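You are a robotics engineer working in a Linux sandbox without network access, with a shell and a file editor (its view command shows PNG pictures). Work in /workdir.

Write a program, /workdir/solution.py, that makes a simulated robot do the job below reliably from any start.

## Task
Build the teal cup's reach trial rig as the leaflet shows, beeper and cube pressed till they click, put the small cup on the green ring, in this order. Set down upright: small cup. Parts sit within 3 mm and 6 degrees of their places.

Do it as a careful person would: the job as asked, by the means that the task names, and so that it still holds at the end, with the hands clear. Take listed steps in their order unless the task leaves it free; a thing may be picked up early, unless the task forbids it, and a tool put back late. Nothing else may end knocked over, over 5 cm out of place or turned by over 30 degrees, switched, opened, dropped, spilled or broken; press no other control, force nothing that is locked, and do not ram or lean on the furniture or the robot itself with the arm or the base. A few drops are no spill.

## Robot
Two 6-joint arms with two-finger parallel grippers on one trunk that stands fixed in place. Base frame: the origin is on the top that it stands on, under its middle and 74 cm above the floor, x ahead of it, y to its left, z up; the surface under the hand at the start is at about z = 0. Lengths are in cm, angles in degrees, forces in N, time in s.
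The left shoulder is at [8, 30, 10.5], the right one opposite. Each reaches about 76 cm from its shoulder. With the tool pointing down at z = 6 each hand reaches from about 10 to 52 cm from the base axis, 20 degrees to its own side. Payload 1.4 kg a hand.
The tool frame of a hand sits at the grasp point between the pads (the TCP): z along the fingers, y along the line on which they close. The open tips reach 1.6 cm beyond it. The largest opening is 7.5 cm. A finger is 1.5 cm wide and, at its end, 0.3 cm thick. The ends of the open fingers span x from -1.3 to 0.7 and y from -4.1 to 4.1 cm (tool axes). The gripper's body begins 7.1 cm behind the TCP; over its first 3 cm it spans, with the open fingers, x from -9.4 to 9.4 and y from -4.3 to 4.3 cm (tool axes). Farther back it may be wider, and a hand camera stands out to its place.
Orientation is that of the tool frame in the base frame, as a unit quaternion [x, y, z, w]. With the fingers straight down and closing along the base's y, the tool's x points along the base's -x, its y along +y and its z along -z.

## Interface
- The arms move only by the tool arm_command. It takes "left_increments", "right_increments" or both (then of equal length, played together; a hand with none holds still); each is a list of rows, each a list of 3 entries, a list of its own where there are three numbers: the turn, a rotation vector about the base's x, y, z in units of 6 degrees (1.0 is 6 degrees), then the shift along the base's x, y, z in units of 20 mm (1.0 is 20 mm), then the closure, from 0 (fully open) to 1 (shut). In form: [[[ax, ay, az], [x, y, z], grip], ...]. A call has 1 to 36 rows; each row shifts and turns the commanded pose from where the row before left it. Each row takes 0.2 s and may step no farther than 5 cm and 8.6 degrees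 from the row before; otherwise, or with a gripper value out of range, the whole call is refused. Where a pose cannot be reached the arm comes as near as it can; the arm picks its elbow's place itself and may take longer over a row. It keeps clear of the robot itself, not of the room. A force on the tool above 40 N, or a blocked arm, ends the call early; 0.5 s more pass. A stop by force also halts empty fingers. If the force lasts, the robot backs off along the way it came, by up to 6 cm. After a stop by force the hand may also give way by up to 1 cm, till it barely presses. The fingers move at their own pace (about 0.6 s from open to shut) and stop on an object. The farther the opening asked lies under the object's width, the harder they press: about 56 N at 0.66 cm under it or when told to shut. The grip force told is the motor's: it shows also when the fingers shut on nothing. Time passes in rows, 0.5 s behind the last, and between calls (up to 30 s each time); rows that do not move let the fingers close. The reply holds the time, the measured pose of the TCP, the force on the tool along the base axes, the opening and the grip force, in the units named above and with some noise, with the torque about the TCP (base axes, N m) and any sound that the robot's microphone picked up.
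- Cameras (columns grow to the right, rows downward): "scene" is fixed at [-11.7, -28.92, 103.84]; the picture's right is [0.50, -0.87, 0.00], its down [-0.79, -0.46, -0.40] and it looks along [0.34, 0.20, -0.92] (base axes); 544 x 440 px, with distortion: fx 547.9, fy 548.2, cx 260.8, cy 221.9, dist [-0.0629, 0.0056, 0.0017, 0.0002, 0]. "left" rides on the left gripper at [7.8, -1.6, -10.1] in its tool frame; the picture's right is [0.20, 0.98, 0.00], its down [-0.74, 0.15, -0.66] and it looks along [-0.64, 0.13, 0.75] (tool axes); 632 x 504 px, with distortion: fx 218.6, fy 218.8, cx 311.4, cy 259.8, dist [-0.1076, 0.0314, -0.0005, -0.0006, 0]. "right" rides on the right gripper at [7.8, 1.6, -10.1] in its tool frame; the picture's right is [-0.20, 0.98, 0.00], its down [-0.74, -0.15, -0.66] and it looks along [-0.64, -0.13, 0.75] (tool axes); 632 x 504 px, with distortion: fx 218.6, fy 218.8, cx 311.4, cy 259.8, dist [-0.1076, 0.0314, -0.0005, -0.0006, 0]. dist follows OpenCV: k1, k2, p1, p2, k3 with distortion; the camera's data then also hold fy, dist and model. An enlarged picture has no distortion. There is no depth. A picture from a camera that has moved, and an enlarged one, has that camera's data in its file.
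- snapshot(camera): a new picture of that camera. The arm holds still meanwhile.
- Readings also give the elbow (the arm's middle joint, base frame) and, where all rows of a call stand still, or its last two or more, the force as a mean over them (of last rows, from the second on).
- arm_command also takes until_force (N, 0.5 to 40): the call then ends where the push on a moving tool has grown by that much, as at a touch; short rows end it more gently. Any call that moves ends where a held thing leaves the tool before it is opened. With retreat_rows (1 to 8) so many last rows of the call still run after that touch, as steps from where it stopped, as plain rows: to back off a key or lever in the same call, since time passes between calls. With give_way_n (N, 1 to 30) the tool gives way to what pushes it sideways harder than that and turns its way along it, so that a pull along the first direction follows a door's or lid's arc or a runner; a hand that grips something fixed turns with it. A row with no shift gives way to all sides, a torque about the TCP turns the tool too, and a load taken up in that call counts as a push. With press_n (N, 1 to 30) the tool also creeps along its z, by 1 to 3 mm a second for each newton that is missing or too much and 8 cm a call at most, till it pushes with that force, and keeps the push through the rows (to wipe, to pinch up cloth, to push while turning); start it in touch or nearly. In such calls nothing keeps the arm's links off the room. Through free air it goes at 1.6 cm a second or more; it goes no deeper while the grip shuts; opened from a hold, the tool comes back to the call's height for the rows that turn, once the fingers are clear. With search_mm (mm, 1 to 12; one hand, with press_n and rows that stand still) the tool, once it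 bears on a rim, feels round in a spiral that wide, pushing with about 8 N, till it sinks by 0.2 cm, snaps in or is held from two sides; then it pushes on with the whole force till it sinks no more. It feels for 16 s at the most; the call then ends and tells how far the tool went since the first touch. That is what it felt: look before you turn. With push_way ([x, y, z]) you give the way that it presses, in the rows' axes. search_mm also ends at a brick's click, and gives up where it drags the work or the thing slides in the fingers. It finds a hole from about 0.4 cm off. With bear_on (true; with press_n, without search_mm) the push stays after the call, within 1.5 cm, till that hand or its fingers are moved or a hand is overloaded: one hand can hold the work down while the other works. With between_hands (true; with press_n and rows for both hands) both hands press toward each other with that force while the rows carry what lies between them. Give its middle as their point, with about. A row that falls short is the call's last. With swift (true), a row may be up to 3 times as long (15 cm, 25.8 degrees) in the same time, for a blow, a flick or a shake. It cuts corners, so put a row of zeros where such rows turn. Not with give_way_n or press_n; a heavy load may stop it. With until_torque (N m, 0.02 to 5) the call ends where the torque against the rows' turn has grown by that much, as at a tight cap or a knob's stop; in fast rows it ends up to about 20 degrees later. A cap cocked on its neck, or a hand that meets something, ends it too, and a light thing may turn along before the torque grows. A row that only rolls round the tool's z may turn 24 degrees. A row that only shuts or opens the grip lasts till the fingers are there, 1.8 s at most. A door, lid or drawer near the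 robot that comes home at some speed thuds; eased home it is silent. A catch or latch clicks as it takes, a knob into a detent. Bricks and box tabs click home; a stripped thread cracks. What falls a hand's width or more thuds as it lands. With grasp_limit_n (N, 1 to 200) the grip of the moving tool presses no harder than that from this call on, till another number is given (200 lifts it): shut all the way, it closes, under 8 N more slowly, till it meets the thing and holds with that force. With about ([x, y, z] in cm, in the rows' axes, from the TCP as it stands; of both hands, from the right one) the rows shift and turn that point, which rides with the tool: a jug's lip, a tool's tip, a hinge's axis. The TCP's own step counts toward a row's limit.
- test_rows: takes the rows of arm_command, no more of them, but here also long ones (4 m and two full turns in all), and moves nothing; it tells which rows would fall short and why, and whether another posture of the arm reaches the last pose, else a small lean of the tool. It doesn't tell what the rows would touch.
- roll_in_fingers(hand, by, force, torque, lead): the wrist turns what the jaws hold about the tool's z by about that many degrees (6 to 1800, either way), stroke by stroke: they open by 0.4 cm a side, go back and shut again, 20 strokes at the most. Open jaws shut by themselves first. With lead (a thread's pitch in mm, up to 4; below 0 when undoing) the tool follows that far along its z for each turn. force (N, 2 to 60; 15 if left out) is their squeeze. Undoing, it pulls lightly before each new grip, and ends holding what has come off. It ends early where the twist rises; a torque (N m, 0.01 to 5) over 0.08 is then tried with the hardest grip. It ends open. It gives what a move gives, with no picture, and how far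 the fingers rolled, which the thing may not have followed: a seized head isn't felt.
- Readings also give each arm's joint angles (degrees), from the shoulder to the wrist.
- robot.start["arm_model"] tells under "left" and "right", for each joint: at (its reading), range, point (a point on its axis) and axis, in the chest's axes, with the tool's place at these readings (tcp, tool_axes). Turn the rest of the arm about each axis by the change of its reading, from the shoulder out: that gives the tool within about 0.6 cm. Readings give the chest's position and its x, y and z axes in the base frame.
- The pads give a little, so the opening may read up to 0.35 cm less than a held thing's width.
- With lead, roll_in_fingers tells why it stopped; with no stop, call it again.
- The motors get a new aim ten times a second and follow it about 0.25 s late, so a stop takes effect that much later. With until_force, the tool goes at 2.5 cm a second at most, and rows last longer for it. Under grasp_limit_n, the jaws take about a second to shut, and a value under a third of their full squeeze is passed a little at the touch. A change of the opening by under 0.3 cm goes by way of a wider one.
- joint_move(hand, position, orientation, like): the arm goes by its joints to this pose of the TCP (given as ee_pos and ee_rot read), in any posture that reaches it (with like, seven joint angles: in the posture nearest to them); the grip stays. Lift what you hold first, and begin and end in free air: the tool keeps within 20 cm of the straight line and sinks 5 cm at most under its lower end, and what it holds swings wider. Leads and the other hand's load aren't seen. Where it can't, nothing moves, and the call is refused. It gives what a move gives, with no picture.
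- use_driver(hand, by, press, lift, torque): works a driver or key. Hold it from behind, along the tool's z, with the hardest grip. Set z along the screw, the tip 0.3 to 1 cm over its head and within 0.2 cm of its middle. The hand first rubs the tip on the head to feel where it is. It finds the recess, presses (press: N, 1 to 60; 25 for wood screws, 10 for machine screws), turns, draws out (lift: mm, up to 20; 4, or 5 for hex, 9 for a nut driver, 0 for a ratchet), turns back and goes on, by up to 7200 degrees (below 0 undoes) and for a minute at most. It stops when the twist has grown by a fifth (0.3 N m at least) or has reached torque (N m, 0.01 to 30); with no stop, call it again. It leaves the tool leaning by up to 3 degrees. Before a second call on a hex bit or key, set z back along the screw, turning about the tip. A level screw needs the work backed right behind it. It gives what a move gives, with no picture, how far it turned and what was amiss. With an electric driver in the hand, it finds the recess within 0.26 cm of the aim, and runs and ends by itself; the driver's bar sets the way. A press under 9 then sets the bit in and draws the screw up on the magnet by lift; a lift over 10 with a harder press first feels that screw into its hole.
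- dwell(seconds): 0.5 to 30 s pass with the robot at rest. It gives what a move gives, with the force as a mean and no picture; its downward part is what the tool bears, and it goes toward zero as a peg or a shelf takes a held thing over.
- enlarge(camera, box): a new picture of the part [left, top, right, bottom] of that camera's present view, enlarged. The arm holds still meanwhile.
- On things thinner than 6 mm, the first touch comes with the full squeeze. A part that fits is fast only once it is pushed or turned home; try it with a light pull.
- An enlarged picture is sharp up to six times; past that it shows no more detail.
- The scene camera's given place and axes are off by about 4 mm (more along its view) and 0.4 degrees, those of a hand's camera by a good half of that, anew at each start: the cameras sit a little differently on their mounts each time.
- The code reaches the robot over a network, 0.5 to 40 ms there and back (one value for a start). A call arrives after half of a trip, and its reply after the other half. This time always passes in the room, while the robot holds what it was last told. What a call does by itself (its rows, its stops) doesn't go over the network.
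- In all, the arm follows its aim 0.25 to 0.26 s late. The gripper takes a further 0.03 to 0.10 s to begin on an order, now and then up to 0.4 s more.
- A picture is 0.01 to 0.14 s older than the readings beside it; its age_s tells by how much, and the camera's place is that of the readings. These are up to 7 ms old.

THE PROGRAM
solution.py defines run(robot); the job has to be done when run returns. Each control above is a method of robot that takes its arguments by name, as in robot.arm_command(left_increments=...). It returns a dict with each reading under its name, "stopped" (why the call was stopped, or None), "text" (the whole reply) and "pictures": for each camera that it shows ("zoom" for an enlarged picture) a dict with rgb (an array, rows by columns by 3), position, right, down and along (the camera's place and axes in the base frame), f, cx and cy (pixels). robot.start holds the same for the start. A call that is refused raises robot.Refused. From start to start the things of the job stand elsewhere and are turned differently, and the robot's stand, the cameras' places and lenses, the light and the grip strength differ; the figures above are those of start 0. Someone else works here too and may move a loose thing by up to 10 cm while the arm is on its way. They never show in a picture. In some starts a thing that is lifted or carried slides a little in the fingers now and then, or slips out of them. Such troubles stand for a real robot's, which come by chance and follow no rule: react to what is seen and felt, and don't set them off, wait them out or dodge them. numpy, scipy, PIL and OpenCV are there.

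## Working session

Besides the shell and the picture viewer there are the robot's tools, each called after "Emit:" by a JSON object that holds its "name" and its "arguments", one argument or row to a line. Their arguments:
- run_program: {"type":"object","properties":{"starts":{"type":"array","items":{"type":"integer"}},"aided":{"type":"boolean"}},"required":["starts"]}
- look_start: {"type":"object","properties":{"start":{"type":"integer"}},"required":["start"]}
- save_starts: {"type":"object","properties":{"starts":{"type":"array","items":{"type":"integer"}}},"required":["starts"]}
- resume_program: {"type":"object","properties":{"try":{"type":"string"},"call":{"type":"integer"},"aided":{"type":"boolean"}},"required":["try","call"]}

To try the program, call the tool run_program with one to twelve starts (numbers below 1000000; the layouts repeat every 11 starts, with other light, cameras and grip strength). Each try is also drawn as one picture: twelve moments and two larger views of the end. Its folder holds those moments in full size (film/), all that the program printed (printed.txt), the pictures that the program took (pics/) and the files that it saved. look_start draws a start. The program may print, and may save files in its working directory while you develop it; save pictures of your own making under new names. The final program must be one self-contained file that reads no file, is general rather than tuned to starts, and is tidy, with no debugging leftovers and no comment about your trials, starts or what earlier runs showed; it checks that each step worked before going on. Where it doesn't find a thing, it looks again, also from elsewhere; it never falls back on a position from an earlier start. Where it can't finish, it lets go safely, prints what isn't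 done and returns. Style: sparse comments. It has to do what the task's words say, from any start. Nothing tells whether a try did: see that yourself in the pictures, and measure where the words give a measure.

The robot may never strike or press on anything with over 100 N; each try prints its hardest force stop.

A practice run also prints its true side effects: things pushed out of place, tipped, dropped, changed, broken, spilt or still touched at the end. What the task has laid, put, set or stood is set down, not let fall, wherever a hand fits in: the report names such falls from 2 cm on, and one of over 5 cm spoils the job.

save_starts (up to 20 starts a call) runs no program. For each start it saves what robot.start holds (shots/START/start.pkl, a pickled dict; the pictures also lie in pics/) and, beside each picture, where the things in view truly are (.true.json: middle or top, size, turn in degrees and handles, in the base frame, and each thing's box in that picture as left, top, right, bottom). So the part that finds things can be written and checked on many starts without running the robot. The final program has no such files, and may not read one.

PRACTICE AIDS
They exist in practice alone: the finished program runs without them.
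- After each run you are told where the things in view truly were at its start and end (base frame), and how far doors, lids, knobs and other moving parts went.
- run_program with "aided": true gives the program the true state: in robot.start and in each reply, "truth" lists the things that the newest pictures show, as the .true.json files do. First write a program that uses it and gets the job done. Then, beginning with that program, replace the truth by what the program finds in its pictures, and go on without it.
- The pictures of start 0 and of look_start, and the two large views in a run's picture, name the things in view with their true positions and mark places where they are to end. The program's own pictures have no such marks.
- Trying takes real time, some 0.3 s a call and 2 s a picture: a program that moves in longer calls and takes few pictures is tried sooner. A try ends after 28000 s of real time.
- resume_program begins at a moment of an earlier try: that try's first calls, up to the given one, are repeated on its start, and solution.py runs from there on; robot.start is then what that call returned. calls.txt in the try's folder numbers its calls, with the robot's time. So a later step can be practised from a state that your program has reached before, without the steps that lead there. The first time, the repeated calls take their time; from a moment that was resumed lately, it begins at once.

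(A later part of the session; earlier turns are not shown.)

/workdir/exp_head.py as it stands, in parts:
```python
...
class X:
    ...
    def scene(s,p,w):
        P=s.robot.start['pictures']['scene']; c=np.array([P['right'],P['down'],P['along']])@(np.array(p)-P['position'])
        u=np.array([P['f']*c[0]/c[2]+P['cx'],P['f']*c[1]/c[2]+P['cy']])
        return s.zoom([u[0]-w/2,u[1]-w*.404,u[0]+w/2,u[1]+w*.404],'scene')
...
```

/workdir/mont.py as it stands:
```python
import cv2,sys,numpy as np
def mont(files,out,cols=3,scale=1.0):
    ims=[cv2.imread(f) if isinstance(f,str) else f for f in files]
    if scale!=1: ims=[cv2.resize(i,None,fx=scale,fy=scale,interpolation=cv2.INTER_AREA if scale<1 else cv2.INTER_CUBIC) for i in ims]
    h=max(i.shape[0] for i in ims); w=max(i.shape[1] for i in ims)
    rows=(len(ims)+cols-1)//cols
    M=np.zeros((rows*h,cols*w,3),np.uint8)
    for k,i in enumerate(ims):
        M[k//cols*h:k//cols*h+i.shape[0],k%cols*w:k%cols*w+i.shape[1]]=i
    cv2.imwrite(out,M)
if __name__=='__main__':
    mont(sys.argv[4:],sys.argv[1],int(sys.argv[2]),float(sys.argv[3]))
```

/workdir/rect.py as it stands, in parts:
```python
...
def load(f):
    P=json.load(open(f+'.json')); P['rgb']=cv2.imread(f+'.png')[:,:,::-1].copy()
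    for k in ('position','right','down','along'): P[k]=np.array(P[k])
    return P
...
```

Emit:
{"name": "run_program", "arguments": {
  "starts": [5,1,14,22],
  "aided": true
}}

```text
start 5: the program ran to its end; ended at 35 s after 49 calls; force stops 0; side effects: none; picture: runs/007_start5/film.png
truly, at the start (base frame, cm): trial base middle [21.8, -34.9, 1.8], turned -94.0 degrees; slotted post middle [20.3, 7.8, 6.3], turned -98.0 degrees; slotted post middle [19.4, 1.4, 6.3], turned -98.0 degrees; orange screen middle [25.5, -1.6, 4.6], turned -98.0 degrees; top rail middle [12.3, 1.4, 2.3], turned -98.0 degrees; marker cube middle [18.6, -4.1, 2.6], turned -98.0 degrees; blue beeper middle [17.6, -10.5, 2.0], turned -98.0 degrees; small cup middle [25.4, -57.1, 4.1], turned -130.0 degrees; green ring top [19.0, -38.7, 1.4], turned -94.0 degrees; foam windscreen middle [42.0, -21.7, 3.7], turned -26.0 degrees; microphone middle [47.5, -24.4, 2.8], turned -26.0 degrees; microphone mute button middle [50.6, -26.0, 4.3], slid to -0.0 (shut 0.0, open 0.2); blue wooden block middle [28.0, 30.0, 2.0], turned -93.0 degrees; yellow wooden block middle [33.0, 19.0, 2.0], turned -76.0 degrees; cereal bowl middle [52.0, 37.0, 3.4], turned -90.0 degrees; red wooden block middle [23.0, 22.0, 2.0], turned -110.0 degrees
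truly, at the end (base frame, cm): trial base middle [21.8, -34.9, 1.8], turned -94.0 degrees; slotted post middle [20.3, 7.8, 6.3], turned -98.0 degrees; slotted post middle [19.4, 1.4, 6.3], turned -98.0 degrees; orange screen middle [25.5, -1.6, 4.6], turned -98.0 degrees; top rail middle [12.3, 1.4, 2.3], turned -98.0 degrees; marker cube middle [18.6, -4.1, 2.6], turned -98.0 degrees; blue beeper middle [17.6, -10.5, 2.0], turned -98.0 degrees; small cup middle [25.4, -57.1, 4.1], turned -130.0 degrees; green ring top [19.0, -38.7, 1.4], turned -94.0 degrees; blue wooden block middle [28.0, 30.0, 2.0], turned -93.0 degrees; yellow wooden block middle [33.0, 19.0, 2.0], turned -76.0 degrees; cereal bowl middle [52.0, 37.0, 3.4], turned -90.0 degrees; red wooden block middle [23.0, 22.0, 2.0], turned -110.0 degrees; green wooden block middle [22.0, 40.0, 2.0], turned -59.0 degrees; foam windscreen middle [42.0, -21.7, 3.7], turned -26.0 degrees; trial rig leaflet middle [53.0, 6.5, 13.3], turned -90.0 degrees
truly, parts that move: microphone mute button slides from 0 (shut) to 2 (open) mm: -0 at the start, -0 to -0 on the way, -0 at the end

start 1: the program ran to its end; ended at 35 s after 49 calls; force stops 0; side effects: none; picture: runs/007_start1/film.png
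truly, at the start (base frame, cm): trial base middle [23.2, -21.1, 1.8], turned -74.0 degrees; slotted post middle [29.8, 17.3, 6.3], turned -86.0 degrees; slotted post middle [30.2, 10.8, 6.3], turned -86.0 degrees; orange screen middle [36.9, 9.3, 4.6], turned -86.0 degrees; top rail middle [23.3, 9.3, 2.3], turned -86.0 degrees; marker cube middle [30.6, 5.3, 2.6], turned -86.0 degrees; blue beeper middle [31.1, -1.2, 2.0], turned -86.0 degrees; small cup middle [20.4, -47.5, 4.1], turned -128.0 degrees; green ring top [21.9, -25.7, 1.4], turned -74.0 degrees; yellow wooden block middle [33.0, 29.0, 2.0], turned -76.0 degrees; red tomato tub middle [43.0, -43.1, 4.1], turned -16.0 degrees; blue wooden block middle [28.0, 40.0, 2.0], turned -93.0 degrees; trial rig leaflet middle [53.0, 16.5, 13.3], turned -90.0 degrees; microphone mute button middle [50.6, -16.0, 4.3], slid to -0.0 (shut 0.0, open 0.2); microphone middle [47.5, -14.4, 2.8], turned -26.0 degrees; red wooden block middle [23.0, 32.0, 2.0], turned -110.0 degrees
truly, at the end (base frame, cm): trial base middle [23.2, -21.1, 1.8], turned -74.0 degrees; slotted post middle [29.8, 17.3, 6.3], turned -86.0 degrees; slotted post middle [30.2, 10.8, 6.3], turned -86.0 degrees; orange screen middle [36.9, 9.3, 4.6], turned -86.0 degrees; top rail middle [23.3, 9.3, 2.3], turned -86.0 degrees; marker cube middle [30.6, 5.3, 2.6], turned -86.0 degrees; blue beeper middle [31.1, -1.2, 2.0], turned -86.0 degrees; small cup middle [20.4, -47.5, 4.1], turned -128.0 degrees; green ring top [21.9, -25.7, 1.4], turned -74.0 degrees; yellow wooden block middle [33.0, 29.0, 2.0], turned -76.0 degrees; blue wooden block middle [28.0, 40.0, 2.0], turned -93.0 degrees; trial rig leaflet middle [53.0, 16.5, 13.3], turned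 -90.0 degrees; red wooden block middle [23.0, 32.0, 2.0], turned -110.0 degrees; foam windscreen middle [42.0, -11.7, 3.7], turned -26.0 degrees; cereal bowl middle [52.0, 47.0, 3.4], turned -90.0 degrees; microphone middle [47.5, -14.4, 2.8], turned -26.0 degrees
truly, parts that move: microphone mute button slides from 0 (shut) to 2 (open) mm: -0 at the start, -0 to -0 on the way, -0 at the end

start 14: the program ran to its end; ended at 36 s after 49 calls; force stops 0; side effects: none; picture: runs/007_start14/film.png
truly, at the start (base frame, cm): trial base middle [22.6, -44.6, 1.8], turned -107.0 degrees; slotted post middle [21.5, -2.6, 6.3], turned -90.0 degrees; slotted post middle [21.5, -9.1, 6.3], turned -90.0 degrees; orange screen middle [27.9, -11.1, 4.6], turned -90.0 degrees; top rail middle [14.4, -10.1, 2.3], turned -90.0 degrees; marker cube middle [21.4, -14.6, 2.6], turned -90.0 degrees; blue beeper middle [21.4, -21.1, 2.0], turned -90.0 degrees; small cup middle [25.6, -67.4, 4.1], turned -95.0 degrees; green ring top [19.0, -47.7, 1.4], turned -107.0 degrees; foam windscreen middle [42.0, -31.7, 3.7], turned -26.0 degrees; microphone middle [47.5, -34.4, 2.8], turned -26.0 degrees; microphone mute button middle [50.6, -36.0, 4.3], slid to -0.0 (shut 0.0, open 0.2); cereal bowl middle [52.0, 27.0, 3.4], turned -90.0 degrees; blue wooden block middle [28.0, 20.0, 2.0], turned -93.0 degrees; green wooden block middle [22.0, 30.0, 2.0], turned -59.0 degrees; yellow corn tub middle [23.0, 42.0, 2.8], turned -60.0 degrees
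truly, at the end (base frame, cm): trial base middle [22.6, -44.6, 1.8], turned -107.0 degrees; slotted post middle [21.5, -2.6, 6.3], turned -90.0 degrees; slotted post middle [21.5, -9.1, 6.3], turned -90.0 degrees; orange screen middle [27.9, -11.1, 4.6], turned -90.0 degrees; top rail middle [14.4, -10.1, 2.3], turned -90.0 degrees; marker cube middle [21.4, -14.6, 2.6], turned -90.0 degrees; blue beeper middle [24.5, -20.8, 2.0], turned -95.0 degrees; small cup middle [25.6, -67.4, 4.1], turned -95.0 degrees; green ring top [19.0, -47.7, 1.4], turned -107.0 degrees; cereal bowl middle [52.0, 27.0, 3.4], turned -90.0 degrees; blue wooden block middle [28.0, 20.0, 2.0], turned -93.0 degrees; green wooden block middle [22.0, 30.0, 2.0], turned -59.0 degrees; yellow corn tub middle [23.0, 42.0, 2.8], turned -60.0 degrees; yellow wooden block middle [33.0, 9.0, 2.0], turned -76.0 degrees; foam windscreen middle [42.0, -31.7, 3.7], turned -26.0 degrees; red tomato tub middle [41.3, -59.5, 4.1], turned 25.0 degrees
truly, parts that move: microphone mute button slides from 0 (shut) to 2 (open) mm: -0 at the start, -0 to -0 on the way, -0 at the end

start 22: the program ran to its end; ended at 35 s after 49 calls; force stops 0; side effects: none; picture: runs/007_start22/film.png
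truly, at the start (base frame, cm): trial base middle [25.5, -19.3, 1.8], turned -93.0 degrees; slotted post middle [24.1, 17.8, 6.3], turned -102.0 degrees; slotted post middle [22.8, 11.4, 6.3], turned -102.0 degrees; orange screen middle [28.8, 8.1, 4.6], turned -102.0 degrees; top rail middle [15.8, 11.8, 2.3], turned -102.0 degrees; marker cube middle [21.7, 6.0, 2.6], turned -102.0 degrees; blue beeper middle [20.4, -0.3, 2.0], turned -102.0 degrees; small cup middle [27.1, -42.5, 4.1], turned -129.0 degrees; green ring top [22.8, -23.1, 1.4], turned -93.0 degrees; yellow wooden block middle [33.0, 29.0, 2.0], turned -76.0 degrees; red tomato tub middle [45.9, -42.2, 4.1], turned -41.0 degrees; blue wooden block middle [28.0, 40.0, 2.0], turned -93.0 degrees; trial rig leaflet middle [53.0, 16.5, 13.3], turned -90.0 degrees; microphone mute button middle [50.6, -16.0, 4.3], slid to -0.0 (shut 0.0, open 0.2); microphone middle [47.5, -14.4, 2.8], turned -26.0 degrees; red wooden block middle [23.0, 32.0, 2.0], turned -110.0 degrees
truly, at the end (base frame, cm): trial base middle [16.8, -19.2, 1.8], turned -95.0 degrees; slotted post middle [24.1, 17.8, 6.3], turned -102.0 degrees; slotted post middle [22.8, 11.4, 6.3], turned -102.0 degrees; orange screen middle [28.8, 8.1, 4.6], turned -102.0 degrees; top rail middle [15.8, 11.8, 2.3], turned -102.0 degrees; marker cube middle [21.7, 6.0, 2.6], turned -102.0 degrees; blue beeper middle [20.4, -0.3, 2.0], turned -102.0 degrees; small cup middle [27.1, -42.5, 4.1], turned -129.0 degrees; green ring top [13.9, -22.9, 1.4], turned -95.0 degrees; yellow wooden block middle [33.0, 29.0, 2.0], turned -76.0 degrees; blue wooden block middle [28.0, 40.0, 2.0], turned -93.0 degrees; trial rig leaflet middle [53.0, 16.5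, 13.3], turned -90.0 degrees; foam windscreen middle [42.0, -11.7, 3.7], turned -26.0 degrees; red wooden block middle [23.0, 32.0, 2.0], turned -110.0 degrees; microphone middle [47.5, -14.4, 2.8], turned -26.0 degrees; cereal bowl middle [52.0, 47.0, 3.4], turned -90.0 degrees
truly, parts that move: microphone mute button slides from 0 (shut) to 2 (open) mm: -0 at the start, -0 to -0 on the way, -0 at the end
```

```bash
cd /workdir; ls runs; d=$(ls -d runs/007*start5); python3 mont.py tmp/a.png 3 1 $(ls $d/pics/*zoom.png | head -6)
```

```text
002_start5
003_start6
004_start10
004_start2
004_start7
006_start28
007_start1
007_start14
007_start22
007_start5
```

View /workdir/tmp/a.png

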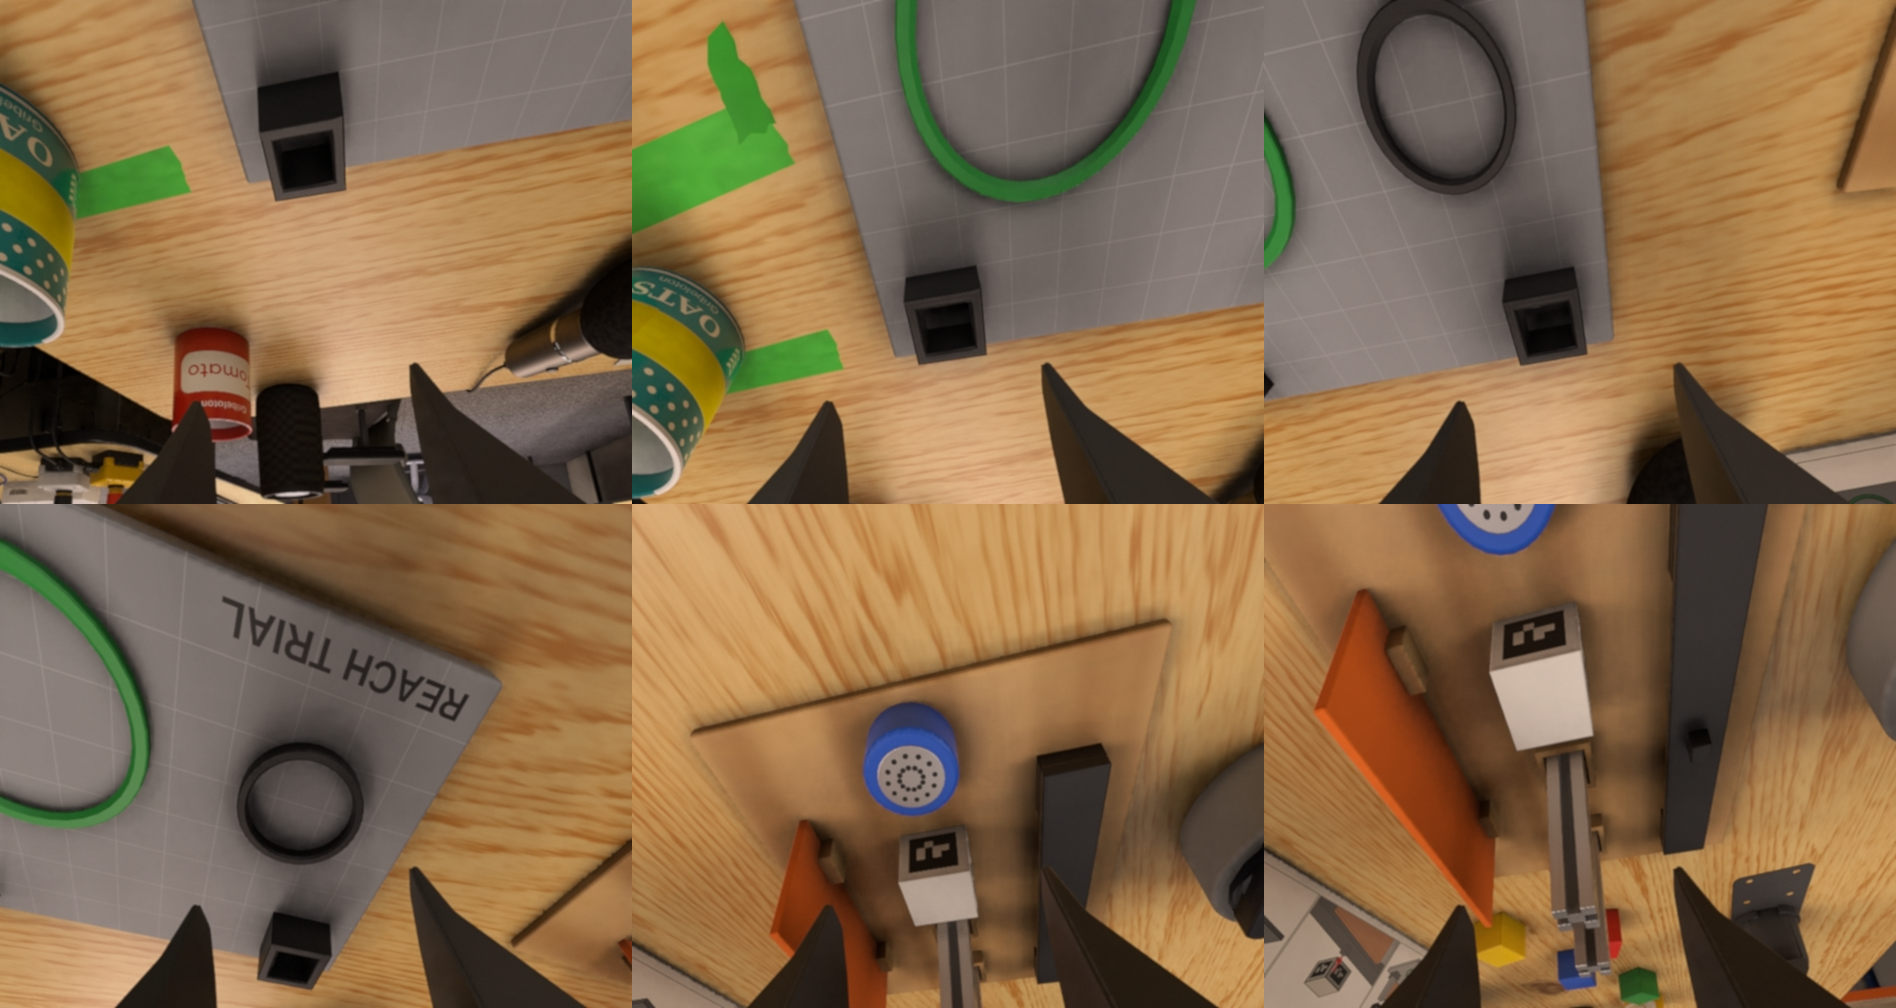

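```bash
mkdir -p /workdir/src; cd /workdir; cat > src/a_geom.py <<'E'
"""Builds the reach trial rig with the right arm, guided by model fits in its hand camera's pictures."""
import cv2
import numpy as np
from scipy.ndimage import maximum_filter1d
from scipy.spatial import ConvexHull
from scipy.spatial.transform import Rotation

DEG = np.pi / 180
UP = np.array([0.0, 0.0, 1.0])


class Trouble(Exception):
    """A step did not work out."""


# ---------------------------------------------------------------- geometry

def frame(position=(0, 0, 0), yaw=0.0):
    T = np.eye(4)
    c, s = np.cos(yaw * DEG), np.sin(yaw * DEG)
    T[:2, :2] = [[c, -s], [s, c]]
    T[:3, 3] = position
    return T


def tool_frame(position, yaw=0.0, lean=0.0, roll=0.0):
    """Fingers down; a positive lean swings their tips away from the camera's side."""
    T = frame(position)
    T[:3, :3] = Rotation.from_euler("ZYX", [yaw, -lean, roll], degrees=True).as_matrix() * [-1, 1, -1]
    return T


def inverse(T):
    out = np.eye(4)
    out[:3, :3] = T[:3, :3].T
    out[:3, 3] = -T[:3, :3].T @ T[:3, 3]
    return out


def apply(T, points):
    return np.asarray(points, float) @ T[:3, :3].T + T[:3, 3]


def nudged(T, twist):
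    """T shifted by twist[:3] and turned about its own origin by twist[3:], both in the outer axes."""
    out = T.copy()
    out[:3, 3] += twist[:3]
    out[:3, :3] = Rotation.from_rotvec(twist[3:]).as_matrix() @ T[:3, :3]
    return out


def twist_between(A, B):
    return np.r_[B[:3, 3] - A[:3, 3], Rotation.from_matrix(B[:3, :3] @ A[:3, :3].T).as_rotvec()]


def raised(T, height):
    return frame((0, 0, height)) @ T


def yaw_of(T):
    return np.arctan2(T[1, 0], T[0, 0]) / DEG


def tilt_of(T):
    return np.arccos(np.clip(T[2, 2], -1, 1)) / DEG


def wrap(angle, period=360.0):
    return (angle + period / 2) % period - period / 2


def norm(v):
    return np.linalg.norm(v, axis=-1)


def spread(shift, turn):
    """Standard deviations of a twist, from cm and degrees."""
    return np.r_[np.broadcast_to(shift, 3), np.broadcast_to(turn, 3) * DEG]

E
cat > src/b_shapes.py <<'E'

# ---------------------------------------------------------------- shapes

PAINT = dict(
    wood=(205, 165, 100), board=(170, 125, 75), plate=(128, 125, 125), dark=(48, 46, 46), green=(55, 135, 55),
    blue=(50, 80, 180), white=(200, 195, 190), orange=(215, 100, 35), metal=(185, 175, 165), slot=(95, 88, 82),
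    teal=(40, 135, 125), yellow=(240, 195, 15), lining=(170, 165, 155), hand=(48, 46, 46))
MATERIAL = {name: k for k, name in enumerate(PAINT)}
TONE_AXES = np.array([[0.2, 0.2, 0.2], [1.0, -1.0, 0.0], [0.45, 0.45, -0.9]], np.float32)


def tone(rgb):
    """Log brightness and two log colour ratios: differences of these don't depend on the light."""
    return np.log(np.asarray(rgb, np.float32) + 10) @ TONE_AXES.T


TONES = tone(list(PAINT.values()))


class Block:
    """A convex solid, given by its corners."""

    def __init__(self, corners, paint):
        self.corners = np.asarray(corners, float)
        self.material = MATERIAL[paint]
        self.planes = np.unique(ConvexHull(self.corners).equations.round(6), axis=0)

    def hit(self, origin, rays):
        rate = rays @ self.planes[:, :3].T
        rate[np.abs(rate) < 1e-9] = 1e-9
        t = -(self.planes[:, :3] @ origin + self.planes[:, 3]) / rate
        entry = np.where(rate < 0, t, -np.inf)
        face, near = entry.argmax(1), entry.max(1)
        met = (near > 0) & (near < np.where(rate > 0, t, np.inf).min(1))
        return np.where(met, near, np.inf), self.planes[face, :3]

    def depth_of(self, points):
        return -(points @ self.planes[:, :3].T + self.planes[:, 3]).max(1)

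    def edges(self, eye, step):
        on = np.abs(self.corners @ self.planes[:, :3].T + self.planes[:, 3]) < 1e-4
        pairs = np.argwhere(np.triu(on.astype(int) @ on.T >= 2, 1))
        return [line(self.corners[i], self.corners[j], step) for i, j in pairs]


class Tube:
    """An upright tube, or a cylinder if it has no bore."""

    def __init__(self, x, y, bore, radius, z0, z1, paint):
        self.centre = np.array([x, y, 0.0])
        self.bore, self.radius, self.z0, self.z1 = bore, radius, z0, z1
        self.material = MATERIAL[paint]
        self.corners = np.array([[x + a, y + b, z] for a in (-radius, radius) for b in (-radius, radius) for z in (z0, z1)])

    def hit(self, origin, rays):
        o = origin - self.centre
        best, normal = np.full(len(rays), np.inf), np.zeros_like(rays)
        a, b = (rays[:, :2] ** 2).sum(1) + 1e-12, rays[:, :2] @ o[:2]
        for radius, side in ((self.radius, 1), (self.bore, -1)):
            if radius > 0:
                root = b * b - a * (o[:2] @ o[:2] - radius ** 2)
                t = (-b - side * np.sqrt(np.abs(root))) / a
                p = o + t[:, None] * rays
                met = (root > 0) & (t > 0) & (t < best) & (p[:, 2] > self.z0) & (p[:, 2] < self.z1)
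                best[met], normal[met] = t[met], p[met] * [1, 1, 0] * side / radius
        for z, side in ((self.z1, 1), (self.z0, -1)):
            t = (z - o[2]) / np.where(np.abs(rays[:, 2]) < 1e-9, 1e-9, rays[:, 2])
            r = norm(o[:2] + t[:, None] * rays[:, :2])
            met = (t > 0) & (t < best) & (r >= self.bore) & (r <= self.radius)
            best[met], normal[met] = t[met], UP * side
        return best, normal

    def depth_of(self, points):
        r = norm(points[:, :2] - self.centre[:2])
        return np.min([self.radius - r, points[:, 2] - self.z0, self.z1 - points[:, 2]], axis=0)

    def edges(self, eye, step):
        out = []
        for radius in filter(None, (self.bore, self.radius)):
            a = np.linspace(0, 2 * np.pi, max(16, int(2 * np.pi * radius / step)), endpoint=False)
            outward = np.c_[np.cos(a), np.sin(a), 0 * a]
            out += [(self.centre + radius * outward + UP * z, np.cross(UP, outward)) for z in (self.z0, self.z1)]
        to_eye = (eye - self.centre)[:2]
        if norm(to_eye) > self.radius:
            for side in (1, -1):
                a = np.arctan2(to_eye[1], to_eye[0]) + side * np.arccos(self.radius / norm(to_eye))
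                p = self.centre + self.radius * np.array([np.cos(a), np.sin(a), 0])
                out.append(line(p + UP * self.z0, p + UP * self.z1, step))
        return out


def line(a, b, step):
    length = norm(b - a)
    count = max(1, int(round(length / step * min(1.0, (4.0 / length) ** 0.35))))
    if length < 0.2:
        count = 0
    shares = (np.arange(count) + 1.0) / (count + 1)
    return a + shares[:, None] * (b - a), np.tile((b - a) / length, (count, 1))


def box(x, y, size_x, size_y, z0, z1, paint):
    return Block([[x + a * size_x / 2, y + b * size_y / 2, z] for a in (-1, 1) for b in (-1, 1) for z in (z0, z1)], paint)


def collar(x, y, inner, outer, z0, z1, paint):
    wall, middle = (outer - inner) / 2, (outer + inner) / 4
    return ([box(x + s * middle, y, wall, outer, z0, z1, paint) for s in (-1, 1)]
            + [box(x, y + s * middle, outer, wall, z0, z1, paint) for s in (-1, 1)])


# Every thing has its origin in the middle of its underside; lengths are in cm.
PLATE_TOP, BOARD_TOP, SOCKET_TOP = 1.4, 0.8, 3.6
POST_X, POST_Y, POST_LENGTH = 8.05, 5.6, 11.0
BEEPER_SEAT, CUP_SEAT = (-6.0, -2.0), (4.0, -2.5)
KIT = {"post 1": (-9.5, 0.0), "post 2": (-3.0, 0.0), "cube": (2.5, 0.0), "beeper": (9.0, 0.0),
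       "screen": (-1.0, 6.5), "rail": (-2.0, -7.0)}
SHAPES = {
    "base": [box(0, 0, 22, 16, 0, PLATE_TOP, "plate"),
             Tube(*BEEPER_SEAT, 2.06, 2.45, PLATE_TOP, 2.0, "dark"),
             Tube(*CUP_SEAT, 3.7, 4.3, PLATE_TOP, 1.8, "green"),
             *[b for s in (-1, 1) for b in collar(s * POST_X, POST_Y, 2.3, 3.1, PLATE_TOP, SOCKET_TOP, "dark")],
             *[box(s * POST_X, POST_Y, 2.3, 2.3, PLATE_TOP, 1.45, "dark") for s in (-1, 1)]],
    "board": [box(0.5, 0, 25, 20, 0, BOARD_TOP, "board"),
              *[b for post in ("post 1", "post 2") for b in collar(*KIT[post], 2.2, 3.0, BOARD_TOP, 2.0, "board")],
              *[box(KIT["screen"][0] + s * 5, KIT["screen"][1] + t * 0.6, 2.0, 0.6, BOARD_TOP, 2.2, "board")
                for s in (-1, 1) for t in (-1, 1)]],
    "beeper": [Tube(0, 0, 0, 2.0, 0, 2.35, "blue"), Tube(0, 0, 0, 1.42, 2.35, 2.4, "white")],
    "post": [box(0, 0, 0.8, 0.8, 0, POST_LENGTH - 0.02, "slot"), box(0, 0, 0.8, 0.8, POST_LENGTH - 0.02, POST_LENGTH, "metal"),
             *[box(a * 0.675, b * 0.675, 0.65, 0.65, 0, POST_LENGTH, "metal") for a in (-1, 1) for b in (-1, 1)]],
    "screen": [box(0, 0, 15, 0.5, 0, 7.6, "orange")],
    "rail": [box(0, 0, 19, 2.9, 1.0, 2.0, "dark"), box(0, 0, 1.0, 1.0, 2.0, 3.0, "dark"),
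             *[box(s * POST_X, 0, 2.9, 2.9, 0, 1.0, "dark") for s in (-1, 1)]],
    "cube": [box(0, 0, 3.6, 3.6, 0, 3.6, "white"), box(0, 0, 3.62, 2.8, 0.4, 3.2, "dark"), box(0, 0, 2.8, 3.62, 0.4, 3.2, "dark")],
    "cup": [Tube(0, 0, 3.1, 3.3, 0, 3.2, "teal"), Tube(0, 0, 3.1, 3.3, 3.2, 5.6, "yellow"), Tube(0, 0, 3.1, 3.3, 5.6, 8.1, "teal"),
            Tube(0, 0, 3.0, 3.1, 0, 7.4, "lining"), Tube(0, 0, 0, 3.1, 0, 0.3, "lining")],
}


def hand_shape(opening, margin=0.0):
    """The right gripper in its tool frame: two tapered fingers, the body and the motor."""
    solids = []
    for side in (-1, 1):
        for levels in (((1.6, 0.6, -1.2, 0.3), (-0.5, 0.9, -2.6, 0.7), (-3.0, 1.2, -4.6, 1.4)),
                       ((-3.0, 1.2, -4.6, 1.4), (-5.2, 1.4, -8.4, 2.1), (-7.1, 1.4, -8.4, 2.1))):
            solids.append(Block([[x, side * (opening / 2 + y), z + margin]
                                 for z, front, back, thick in levels
                                 for x in (front + margin, back - margin) for y in (-margin, thick + margin)], "hand"))
    solids.append(box(-4.1, 0, 9.8 + 2 * margin, 2 * max(4.6, opening / 2 + 2.2), -9.5, -6.3 + margin, "hand"))
    solids.append(box(-4.4, 0, 6.2, 6.2, -18, -9.5, "hand"))
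    return solids


class Thing:
    def __init__(self, name, pose, solids=None):
        self.name, self.kind, self.pose = name, name.split()[0], pose
        self.solids = solids or SHAPES[self.kind]
        corners = np.vstack([s.corners for s in self.solids])
        self.low, self.high = corners.min(0), corners.max(0)
        self.middle, self.radius = (self.low + self.high) / 2, norm(self.high - self.low) / 2

    @property
    def place(self):
        return self.pose[:3, 3]

    @property
    def centre(self):
        return apply(self.pose, self.middle)


def cast(things, origin, rays):
    """Distance, material, normal and owner of what each unit ray meets first; the table lies behind it all."""
    distance = np.where(rays[:, 2] < -1e-3, -origin[2] / np.minimum(rays[:, 2], -1e-3), 1e3)
    material, owner = np.full(len(rays), MATERIAL["wood"]), np.full(len(rays), -1)
    normal = np.tile(UP, (len(rays), 1))
    for k, thing in enumerate(things):
        near = np.flatnonzero(norm(np.cross(rays, thing.centre - origin)) < thing.radius + 0.1)
        if not len(near):
            continue
        R = thing.pose[:3, :3]
        local_origin, local_rays = (origin - thing.place) @ R, rays[near] @ R
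        for solid in thing.solids:
            t, n = solid.hit(local_origin, local_rays)
            met = t < distance[near]
            at = near[met]
            distance[at], material[at], normal[at], owner[at] = t[met], solid.material, n[met] @ R.T, k
    return distance, material, normal, owner

E
cat > src/c_vision.py <<'E'

# ---------------------------------------------------------------- fitting shapes to pictures

class View:
    """A picture with its lens. The pose that goes with it is kept apart, since it is estimated."""

    def __init__(self, picture):
        self.rgb = np.asarray(picture["rgb"], np.float32)
        self.tones = tone(cv2.GaussianBlur(self.rgb, (0, 0), 0.6))
        self.size = np.array(self.rgb.shape[1::-1])
        self.focal = np.array([picture["f"], picture.get("fy") or picture["f"]], float)
        self.centre = np.array([picture["cx"], picture["cy"]], float)
        self.dist = np.zeros(5) if picture.get("dist") is None else np.asarray(picture["dist"], float)
        self.told = frame(picture["position"])
        axes = np.array([picture["right"], picture["down"], picture["along"]], float).T
        self.told[:3, :3] = Rotation.from_matrix(axes).as_matrix()

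    def project(self, local):
        xy = local[..., :2] / np.maximum(local[..., 2:], 0.2)
        x, y = xy[..., 0], xy[..., 1]
        k1, k2, p1, p2, k3 = self.dist
        r2 = np.minimum(x * x + y * y, 6.0)
        radial = 1 + r2 * (k1 + r2 * (k2 + r2 * k3))
        bent = np.stack([x * radial + 2 * p1 * x * y + p2 * (r2 + 2 * x * x),
                         y * radial + p1 * (r2 + 2 * y * y) + 2 * p2 * x * y], -1)
        return bent * self.focal + self.centre

    def inside(self, local, border=4):
        pixels = self.project(local)
        return (local[..., 2] > 2) & (pixels > border).all(-1) & (pixels < self.size - 1 - border).all(-1)


class Outline:
    """Points on the visible edges of some things in one view, with the change of tone to be expected across each."""

    def __init__(self, view, camera, things, fitted, gap=7.0):
        self.view = view
        eye, to_camera = camera[:3, 3], inverse(camera)
        parts = []
        for k in fitted:
            thing = things[k]
            step = np.clip(gap * norm(thing.centre - eye) / view.focal[0], 0.15, thing.radius / 4)
            local_eye = apply(inverse(thing.pose), eye)
            edges = [e for solid in thing.solids for e in solid.edges(local_eye, step)]
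            local = np.vstack([e[0] for e in edges])
            parts.append((local, apply(thing.pose, local), np.vstack([e[1] for e in edges]) @ thing.pose[:3, :3].T,
                          np.full(len(local), k)))
        local, points, tangents, owner = (np.concatenate(p) for p in zip(*parts))
        reach = norm(points - eye)
        rays = (points - eye) / reach[:, None]
        across = np.cross(rays, tangents)
        keep = view.inside(apply(to_camera, points)) & (norm(across) > 0.15)
        keep[keep] = cast(things, eye, rays[keep])[0] > reach[keep] - 0.06
        local, points, tangents, owner, rays = local[keep], points[keep], tangents[keep], owner[keep], rays[keep]
        across = across[keep] / norm(across[keep])[:, None]
        depth, material, normal, _ = zip(*(cast(things, eye, rays + s * across / view.focal[0]) for s in (-1, 1)))
        shade = [np.c_[0.27 * (np.maximum(n[:, 2], 0) - 1), np.zeros((len(n), 2))] for n in normal]
        change = TONES[material[1]] + shade[1] - TONES[material[0]] - shade[0]
        same = material[0] == material[1]
        crease = ((normal[0] * normal[1]).sum(1) < 0.5) | (np.abs(depth[0] - depth[1]) > 0.6)
        unsigned = norm(change) < 0.15
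        keep = (~same | crease) & (material[0] != MATERIAL["hand"]) & (material[1] != MATERIAL["hand"])
        keep &= ~unsigned | (material[0] == MATERIAL["metal"]) | (material[1] == MATERIAL["metal"])
        change[unsigned] = [0.2, 0, 0]
        self.local, self.owner, self.change, self.unsigned = local[keep], owner[keep], change[keep], unsigned[keep]
        self.weight = np.where(same, 0.35, np.clip(norm(change) / 0.45, 0.35, 1.0))[keep]
        seen = apply(to_camera, points[keep])
        pixels = view.project(seen)
        along = view.project(seen + 0.01 * tangents[keep] @ camera[:3, :3]) - pixels
        self.along = along / norm(along)[:, None]
        self.normal = self.along[:, ::-1] * [-1, 1]
        side = view.project(seen + 0.01 * across[keep] @ camera[:3, :3]) - pixels
        self.normal *= np.sign((side * self.normal).sum(1))[:, None]
        self.locate(camera, things)

    def locate(self, camera, things):
        """Pixels of the points, and how they move with the points."""
        self.points = np.zeros_like(self.local)
        for k in np.unique(self.owner):
            self.points[self.owner == k] = apply(things[k].pose, self.local[self.owner == k])
        seen = apply(inverse(camera), self.points)
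        self.pixels = self.view.project(seen)
        self.slope = np.stack([self.view.project(seen + 1e-3 * axis) - self.pixels for axis in camera[:3, :3]], -1) / 1e-3

    def strips(self, image, reach, sideways):
        offsets = np.arange(-reach, reach + 1)
        at = (self.pixels[:, None, None] + sideways[:, None, None] * self.along[:, None, None]
              + offsets[:, None] * self.normal[:, None, None]).astype(np.float32)
        flat = at.reshape(-1, len(offsets), 2)
        rows = [cv2.remap(image, part, None, cv2.INTER_LINEAR, borderMode=cv2.BORDER_REPLICATE)
                for part in np.array_split(flat, len(flat) // 30000 + 1)]
        return np.concatenate(rows).reshape(at.shape[:3] + (3,))

    def response(self, strips):
        """How well each place on the strips shows the expected edge: 1 is its full contrast."""
        step = strips[..., 3:, :] - strips[..., :-3, :]
        step = (step[..., 1:, :] + step[..., :-1, :]) / 2
        size = norm(self.change)[:, None, None]
        match = np.einsum("nabc,nc->nab", step, self.change.astype(np.float32)) / size
        match[self.unsigned] = np.abs(match[self.unsigned])
        stray = np.sqrt(np.maximum((step ** 2).sum(-1) - match ** 2, 0))
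        return (match - 0.35 * stray) / size

    def field(self, reach):
        """Edge evidence around each point, for trying many poses at once."""
        self.stride = max(3, reach // 6)
        sideways = np.arange(-(reach // self.stride), reach // self.stride + 1) * float(self.stride)
        response = self.response(self.strips(self.view.tones, reach + 2, sideways))
        crest = response >= maximum_filter1d(response, 3, axis=-1)
        return (np.clip((response - 0.1) / 0.35, 0, 1) * crest).astype(np.float32)

    def match(self, reach):
        """Picks the likeliest edge across each point, to a fraction of a pixel."""
        sideways = np.array([-1.5, 0.0, 1.5])
        response = self.response(self.strips(self.view.tones, reach + 4, sideways).mean(1, keepdims=True))[:, 0]
        offsets = np.arange(-reach - 2, reach + 3)
        crest = (response >= maximum_filter1d(response, 3, axis=-1)) & (np.abs(offsets) <= reach)
        merit = np.clip(response - 0.1, 0, 0.7) * crest * np.exp(-(offsets / (reach + 1.0)) ** 2)
        best, rows = np.clip(merit.argmax(1), 2, len(offsets) - 3), np.arange(len(merit))
        self.quality = np.clip((response[rows, best] - 0.12) / 0.25, 0, 1) * (merit.max(1) > 0)
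        raw = self.strips(self.view.rgb, reach + 4, sideways).mean(1)
        around = raw[rows[:, None], best[:, None] + np.arange(5 + 2) - 1]
        direction = around[:, 5] - around[:, 1]
        rise = np.einsum("nkc,nc->nk", np.diff(around, axis=1), direction)
        rise = np.maximum(rise - 0.3 * rise.max(1, keepdims=True), 0) + 1e-6
        fine = (rise * (np.arange(6) - 2.5)).sum(1) / rise.sum(1)
        self.target = self.pixels + (offsets[best] + fine)[:, None] * self.normal

    def error(self):
        return ((self.target - self.pixels) * self.normal).sum(1)


class Fit:
    """Adjusts a camera's pose and the poses of things until their edges lie on those in the camera's pictures.

    doubt maps "camera" and the things to be adjusted to a 6 x n matrix: the twists that each may be off by, at one sigma.
    Riders are things that move with the camera. Things not in used only hide others.
    """

    def __init__(self, views, camera, things, used, doubt, riders=()):
        self.views, self.things = views, things
        self.used = [k for k, t in enumerate(things) if t in used]
        self.riders = [k for k, t in enumerate(things) if t in riders]
        self.first_camera, self.first = camera, [t.pose for t in things]
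        self.doubt, self.columns, count = {}, {}, 0
        for key, matrix in doubt.items():
            key = key if key == "camera" else things.index(key)
            matrix = np.diag(matrix) if np.ndim(matrix) == 1 else matrix
            self.doubt[key] = matrix[:, norm(matrix.T) > 0]
            self.columns[key] = slice(count, count + self.doubt[key].shape[1])
            count += self.doubt[key].shape[1]
        self.set(np.zeros(count))

    def twist(self, key):
        return self.doubt[key] @ self.state[self.columns[key]] if key in self.doubt else np.zeros(6)

    def set(self, state):
        self.state = state
        self.camera = nudged(self.first_camera, self.twist("camera"))
        carried = self.camera @ inverse(self.first_camera)
        for k, thing in enumerate(self.things):
            if k in self.doubt or k in self.riders:
                pose = nudged(self.first[k], self.twist(k))
                thing.pose = carried @ pose if k in self.riders else pose

    def outlines(self, gap=7.0):
        outlines = [Outline(view, self.camera, self.things, self.used, gap) for view in self.views]
        return [o for o in outlines if len(o.owner)]

    def jacobian(self, outline, direction):
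        pull = np.einsum("ni,nij->nj", direction, outline.slope)
        J = np.zeros((len(pull), len(self.state)))
        for key, matrix in self.doubt.items():
            if key == "camera":
                rows, pivot, sign = ~np.isin(outline.owner, self.riders), self.camera[:3, 3], -1
            else:
                rows, pivot, sign = outline.owner == key, self.things[key].place, 1
            lever = np.cross(outline.points[rows] - pivot, pull[rows])
            J[rows, self.columns[key]] = sign * np.c_[pull[rows], lever] @ matrix
        return J

    def search(self, tries=3000):
        """A particle search over all that is in doubt, in the first view."""
        outline = Outline(self.views[0], self.camera, self.things, self.used, 10.0)
        if len(outline.owner) < 8:
            return self
        across, along = (self.jacobian(outline, d).astype(np.float32) for d in (outline.normal, outline.along))
        sigma = np.percentile(norm(across), 80)
        reach = int(np.clip(3 * sigma + 3, 6, 70))
        field = outline.field(reach)
        rows = np.arange(len(field)) * field[0].size
        random = np.random.default_rng(1)
        states = self.state + random.normal(size=(tries, len(self.state))) * 1.2
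        states[0] = self.state
        scale = 0.4
        while True:
            slack = max(1.0, sigma * scale * 0.7)
            pooled = cv2.GaussianBlur(maximum_filter1d(field, 2 * int(round(slack)) + 1, axis=-1).reshape(-1, field.shape[2]),
                                      (2 * int(slack) + 1, 1), 0).ravel()
            moves = (states - self.state).astype(np.float32)
            i = np.clip(np.rint(moves @ along.T / outline.stride) + field.shape[1] // 2, 0, field.shape[1] - 1)
            j = np.clip(np.rint(moves @ across.T) + reach, 0, 2 * reach)
            score = pooled[rows + (i * field.shape[2] + j).astype(int)] @ outline.weight / outline.weight.sum()
            order = np.argsort(0.002 * (states ** 2).sum(1) - score)
            if sigma * scale < 0.7:
                break
            elite = states[order[:tries // 30]]
            states = np.repeat(elite, 20, axis=0)
            states = np.vstack([elite, states + random.normal(size=states.shape) * scale * random.uniform(0.3, 1, (len(states), 1))])
            scale *= 0.65
        self.set(states[order[0]])
        return self

    def refine(self, reaches=(6, 4, 3, 2)):
        self.found, self.information = [], np.eye(len(self.state))
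        for reach in reaches:
            self.found = self.outlines()
            for outline in self.found:
                outline.match(reach)
            for _ in range(4):
                information, gradient = np.eye(len(self.state)), -self.state
                for outline in self.found:
                    J, error = self.jacobian(outline, outline.normal), outline.error()
                    weight = 0.5 * outline.weight * outline.quality / (1 + (error / (0.3 * reach)) ** 2) ** 1.5
                    information = information + J.T @ (J * weight[:, None])
                    gradient = gradient + J.T @ (weight * error)
                self.information = information
                self.set(self.state + np.linalg.solve(information, gradient))
                for outline in self.found:
                    outline.locate(self.camera, self.things)
        return self

    def support(self, thing=None):
        """The share of a thing's expected edges that the pictures show, and how many were expected."""
        total = agreed = 0.0
        for outline in self.found:
            rows = slice(None) if thing is None else outline.owner == self.things.index(thing)
            total += outline.weight[rows].sum()
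            agreed += (outline.weight * outline.quality * np.exp(-(outline.error() / 1.5) ** 2))[rows].sum()
        return agreed / max(total, 1e-6), total

    def covariance(self, key):
        key = key if key == "camera" else self.things.index(key)
        block = np.linalg.inv(self.information)[self.columns[key], self.columns[key]]
        return self.doubt[key] @ block @ self.doubt[key].T

E
cat > dev.py <<'E'
import glob,json,pickle,os,time,sys
for f in sorted(glob.glob('/workdir/src/[a-z]_*.py')): exec(compile(open(f).read(),f,'exec'))
from mont import mont
np.set_printoptions(precision=2,suppress=True,linewidth=170)
def loadpic(f):
    f=f[:-4] if f.endswith('.png') else f
    P=json.load(open(f+'.json')); P['rgb']=cv2.imread(f+'.png')[:,:,::-1].copy(); return P
NAMES={'trial base':'base','slotted post':'post','orange screen':'screen','top rail':'rail','marker cube':'cube','blue beeper':'beeper','small cup':'cup'}
def truth_things(tr):
    out={}
    for t in tr:
        if t['name'] in NAMES:
            n=NAMES[t['name']]
            if n=='post': n='post 2' if 'post 1' in out else 'post 1'
            out[n]=Thing(n,frame([*t['centre'][:2],t['foot_top_z'][0]],t['yaw']))
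    if all(k in out for k in KIT):
        A=np.array([KIT[k] for k in KIT]); B=np.array([out[k].place[:2] for k in KIT]); a=A-A.mean(0); b=B-B.mean(0)
        yaw=np.arctan2((a[:,0]*b[:,1]-a[:,1]*b[:,0]).sum(),(a*b).sum())/DEG
        T=frame((0,0,0),yaw); T[:2,3]=B.mean(0)-T[:2,:2]@A.mean(0); out['board']=Thing('board',T)
    return out
def draw(fit,k=0,s=1,outs=None):
    v=fit.views[k]; im=cv2.resize(v.rgb[:,:,::-1].astype('u1'),None,fx=s,fy=s,interpolation=cv2.INTER_CUBIC)
    for o in (fit.found if outs is None else outs):
        if o.view is v:
            good=(o.quality>0.3)&(np.abs(o.error())<1.2) if hasattr(o,'quality') else np.ones(len(o.pixels),bool)
            for p,g in zip(o.pixels,good):
                cv2.circle(im,tuple(np.rint(((p+.5)*s-.5)*16).astype(int)),16 if s==1 else 22,(0,255,0) if g else (255,0,255),-1,cv2.LINE_AA,4)
    return im
def meas(r,h='right'):
    T=np.eye(4); T[:3,3]=r[h+'_ee_pos']; T[:3,:3]=Rotation.from_quat(r[h+'_ee_rot']).as_matrix(); return T
def shots_of(d):
    log=pickle.load(open(d+'/log.pkl','rb')); files=sorted(f for f in glob.glob(d+'/pics/*.png') if '/000_' not in f)
    out=[]; k=0
    for tag,cmd,r,p in log[1:]:
        if tag=='go': last=r
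        if tag in('snap','zoom'):
            P=loadpic(files[k]); k+=1
            if tag=='snap': out.append(dict(r=last,cmd=cmd,views=[View(P)],truth=r.get('truth')))
            else: out[-1]['views'].append(View(P))
    return log[0][2],out
E
cat > t1.py <<'E'
from dev import *
d=sys.argv[1]
st,sh=shots_of(d)
th=truth_things(st['truth'])
print({k:apply(inverse(th['board'].pose),t.place) for k,t in th.items()})
ims=[]
for s in sh:
    t0=time.time()
    hand=Thing('hand',meas(s['r']),hand_shape(7.5,0.3)); things=list(th.values())+[hand]
    f=Fit(s['views'],s['views'][0].told,things,list(th.values()),{'camera':spread(.7,2.5)},[hand]).search().refine()
    tw=f.twist('camera'); print(tw[:3],tw[3:]/DEG,np.round(f.support(),2),{k:round(f.support(t)[0],2) for k,t in th.items() if f.support(t)[1]>5},round(time.time()-t0,1))
    if len(s['views'])>1: ims.append(draw(f,1))
mont(ims[:6],'tmp/a.png',3)
E
python3 t1.py runs/007_start5
```

```text
{'base': array([32.51,  7.72,  0.  ]), 'post 1': array([-9.5 , -0.03,  0.8 ]), 'post 2': array([-3.04,  0.02,  0.8 ]), 'screen': array([-0.97,  6.49,  0.8 ]), 'rail': array([-2. , -7. ,  0.8]), 'cube': array([2.52, 0.04, 0.8 ]), 'beeper': array([ 8.99, -0.01,  0.8 ]), 'cup': array([53.95, 14.54,  0.  ]), 'board': array([0., 0., 0.])}
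[-0.86 -0.37 -0.14] [-0.14 -4.02  2.12] [  0.69 391.26] {'base': np.float64(0.83), 'cup': np.float64(0.35), 'board': np.float64(0.13)} 0.7
[-0.91 -0.44  0.16] [-1.3  -3.74  2.23] [  0.63 265.98] {'base': np.float64(0.78), 'cup': np.float64(0.4)} 0.5
[-1.17 -1.1   0.18] [-3.16 -3.92  2.32] [  0.57 519.5 ] {'base': np.float64(0.86), 'cup': np.float64(0.27)} 0.8
[-1.35 -0.84 -0.5 ] [-1.16 -5.06  1.94] [  0.61 792.8 ] {'base': np.float64(0.78), 'cup': np.float64(0.3)} 1.0
[-1.14 -0.41 -0.08] [ 1.83 -4.37  2.45] [  0.72 609.61] {'base': np.float64(0.78), 'screen': np.float64(0.08), 'cup': np.float64(0.24), 'board': np.float64(0.07)} 1.1
[-1.23 -0.21  0.35] [ 0.77 -4.08  2.6 ] [  0.72 200.41] {'base': np.float64(0.79), 'cup': np.float64(0.25)} 0.6
[-0.99 -0.32 -0.43] [ 1.5  -4.86  2.17] [  0.65 919.02] {'base': np.float64(0.74), 'post 2': np.float64(0.01), 'screen': np.float64(0.37), 'cube': np.float64(0.19), 'beeper': np.float64(0.62), 'board': np.float64(0.11)} 1.3
[ 0.09 -0.4   0.18] [ 0.96 -3.84  2.25] [  0.77 260.29] {'base': np.float64(0.8), 'board': np.float64(0.35)} 0.7
[ 0.2  -0.55  0.41] [-0.2  -4.54  2.19] [  0.7  249.19] {'base': np.float64(0.75), 'screen': np.float64(0.53), 'board': np.float64(0.28)} 0.7
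[ 0.08 -0.44  0.46] [ 0.41 -5.45  1.93] [  0.71 245.06] {'base': np.float64(0.83), 'screen': np.float64(0.59), 'rail': np.float64(0.62), 'beeper': np.float64(0.73), 'board': np.float64(0.24)} 0.7
[-0.76  0.62  0.01] [ 3.1  -1.16  1.95] [  0.49 819.03] {'post 1': np.float64(0.6), 'post 2': np.float64(0.68), 'screen': np.float64(0.38), 'rail': np.float64(0.31), 'cube': np.float64(0.45), 'beeper': np.float64(0.81), 'board': np.float64(0.19)} 1.1
[-0.63  0.5  -0.  ] [ 3.57 -1.66  2.31] [  0.48 955.42] {'post 1': np.float64(0.51), 'post 2': np.float64(0.64), 'screen': np.float64(0.54), 'rail': np.float64(0.41), 'cube': np.float64(0.41), 'beeper': np.float64(0.61), 'board': np.float64(0.28)} 1.3
[-0.61  0.57  0.21] [ 3.38 -2.04  2.3 ] [  0.49 677.03] {'post 1': np.float64(0.47), 'post 2': np.float64(0.55), 'screen': np.float64(0.78), 'rail': np.float64(0.39), 'cube': np.float64(0.56), 'board': np.float64(0.25)} 1.2
[-1.29  0.69  0.48] [ 2.4  -0.23  2.09] [  0.51 292.88] {'post 1': np.float64(0.42), 'post 2': np.float64(0.63), 'screen': np.float64(0.51), 'rail': np.float64(0.39), 'cube': np.float64(0.69), 'beeper': np.float64(0.56), 'board': np.float64(0.34)} 0.9
[-0.87  0.8   0.12] [ 3.14 -0.92  2.45] [  0.53 309.83] {'post 1': np.float64(0.42), 'post 2': np.float64(0.57), 'screen': np.float64(0.63), 'rail': np.float64(0.82), 'cube': np.float64(0.54), 'board': np.float64(0.28)} 0.7
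[-1.39  0.53  0.22] [ 3.37 -0.66  2.61] [  0.54 395.13] {'base': np.float64(0.65), 'post 1': np.float64(0.2), 'post 2': np.float64(0.47), 'screen': np.float64(0.56), 'rail': np.float64(0.44), 'cube': np.float64(0.68), 'beeper': np.float64(0.72), 'board': np.float64(0.34)} 0.9
[-0.98 -0.67 -0.06] [-1.89 -3.88  2.58] [  0.66 390.19] {'base': np.float64(0.78), 'cup': np.float64(0.38), 'board': np.float64(0.07)} 0.7
[-1.87 -0.46 -0.42] [-3.71 -3.78  1.47] [  0.39 455.05] {'base': np.float64(0.66), 'cup': np.float64(0.33)} 0.9
[-0.89 -0.49  0.4 ] [ 0.37 -3.23  2.45] [  0.79 274.2 ] {'base': np.float64(0.81), 'cup': np.float64(0.15)} 0.6
[-0.88 -0.46 -0.24] [ 0.16 -4.1   1.77] [  0.7  392.61] {'base': np.float64(0.83), 'cup': np.float64(0.37), 'board': np.float64(0.1)} 0.6
```

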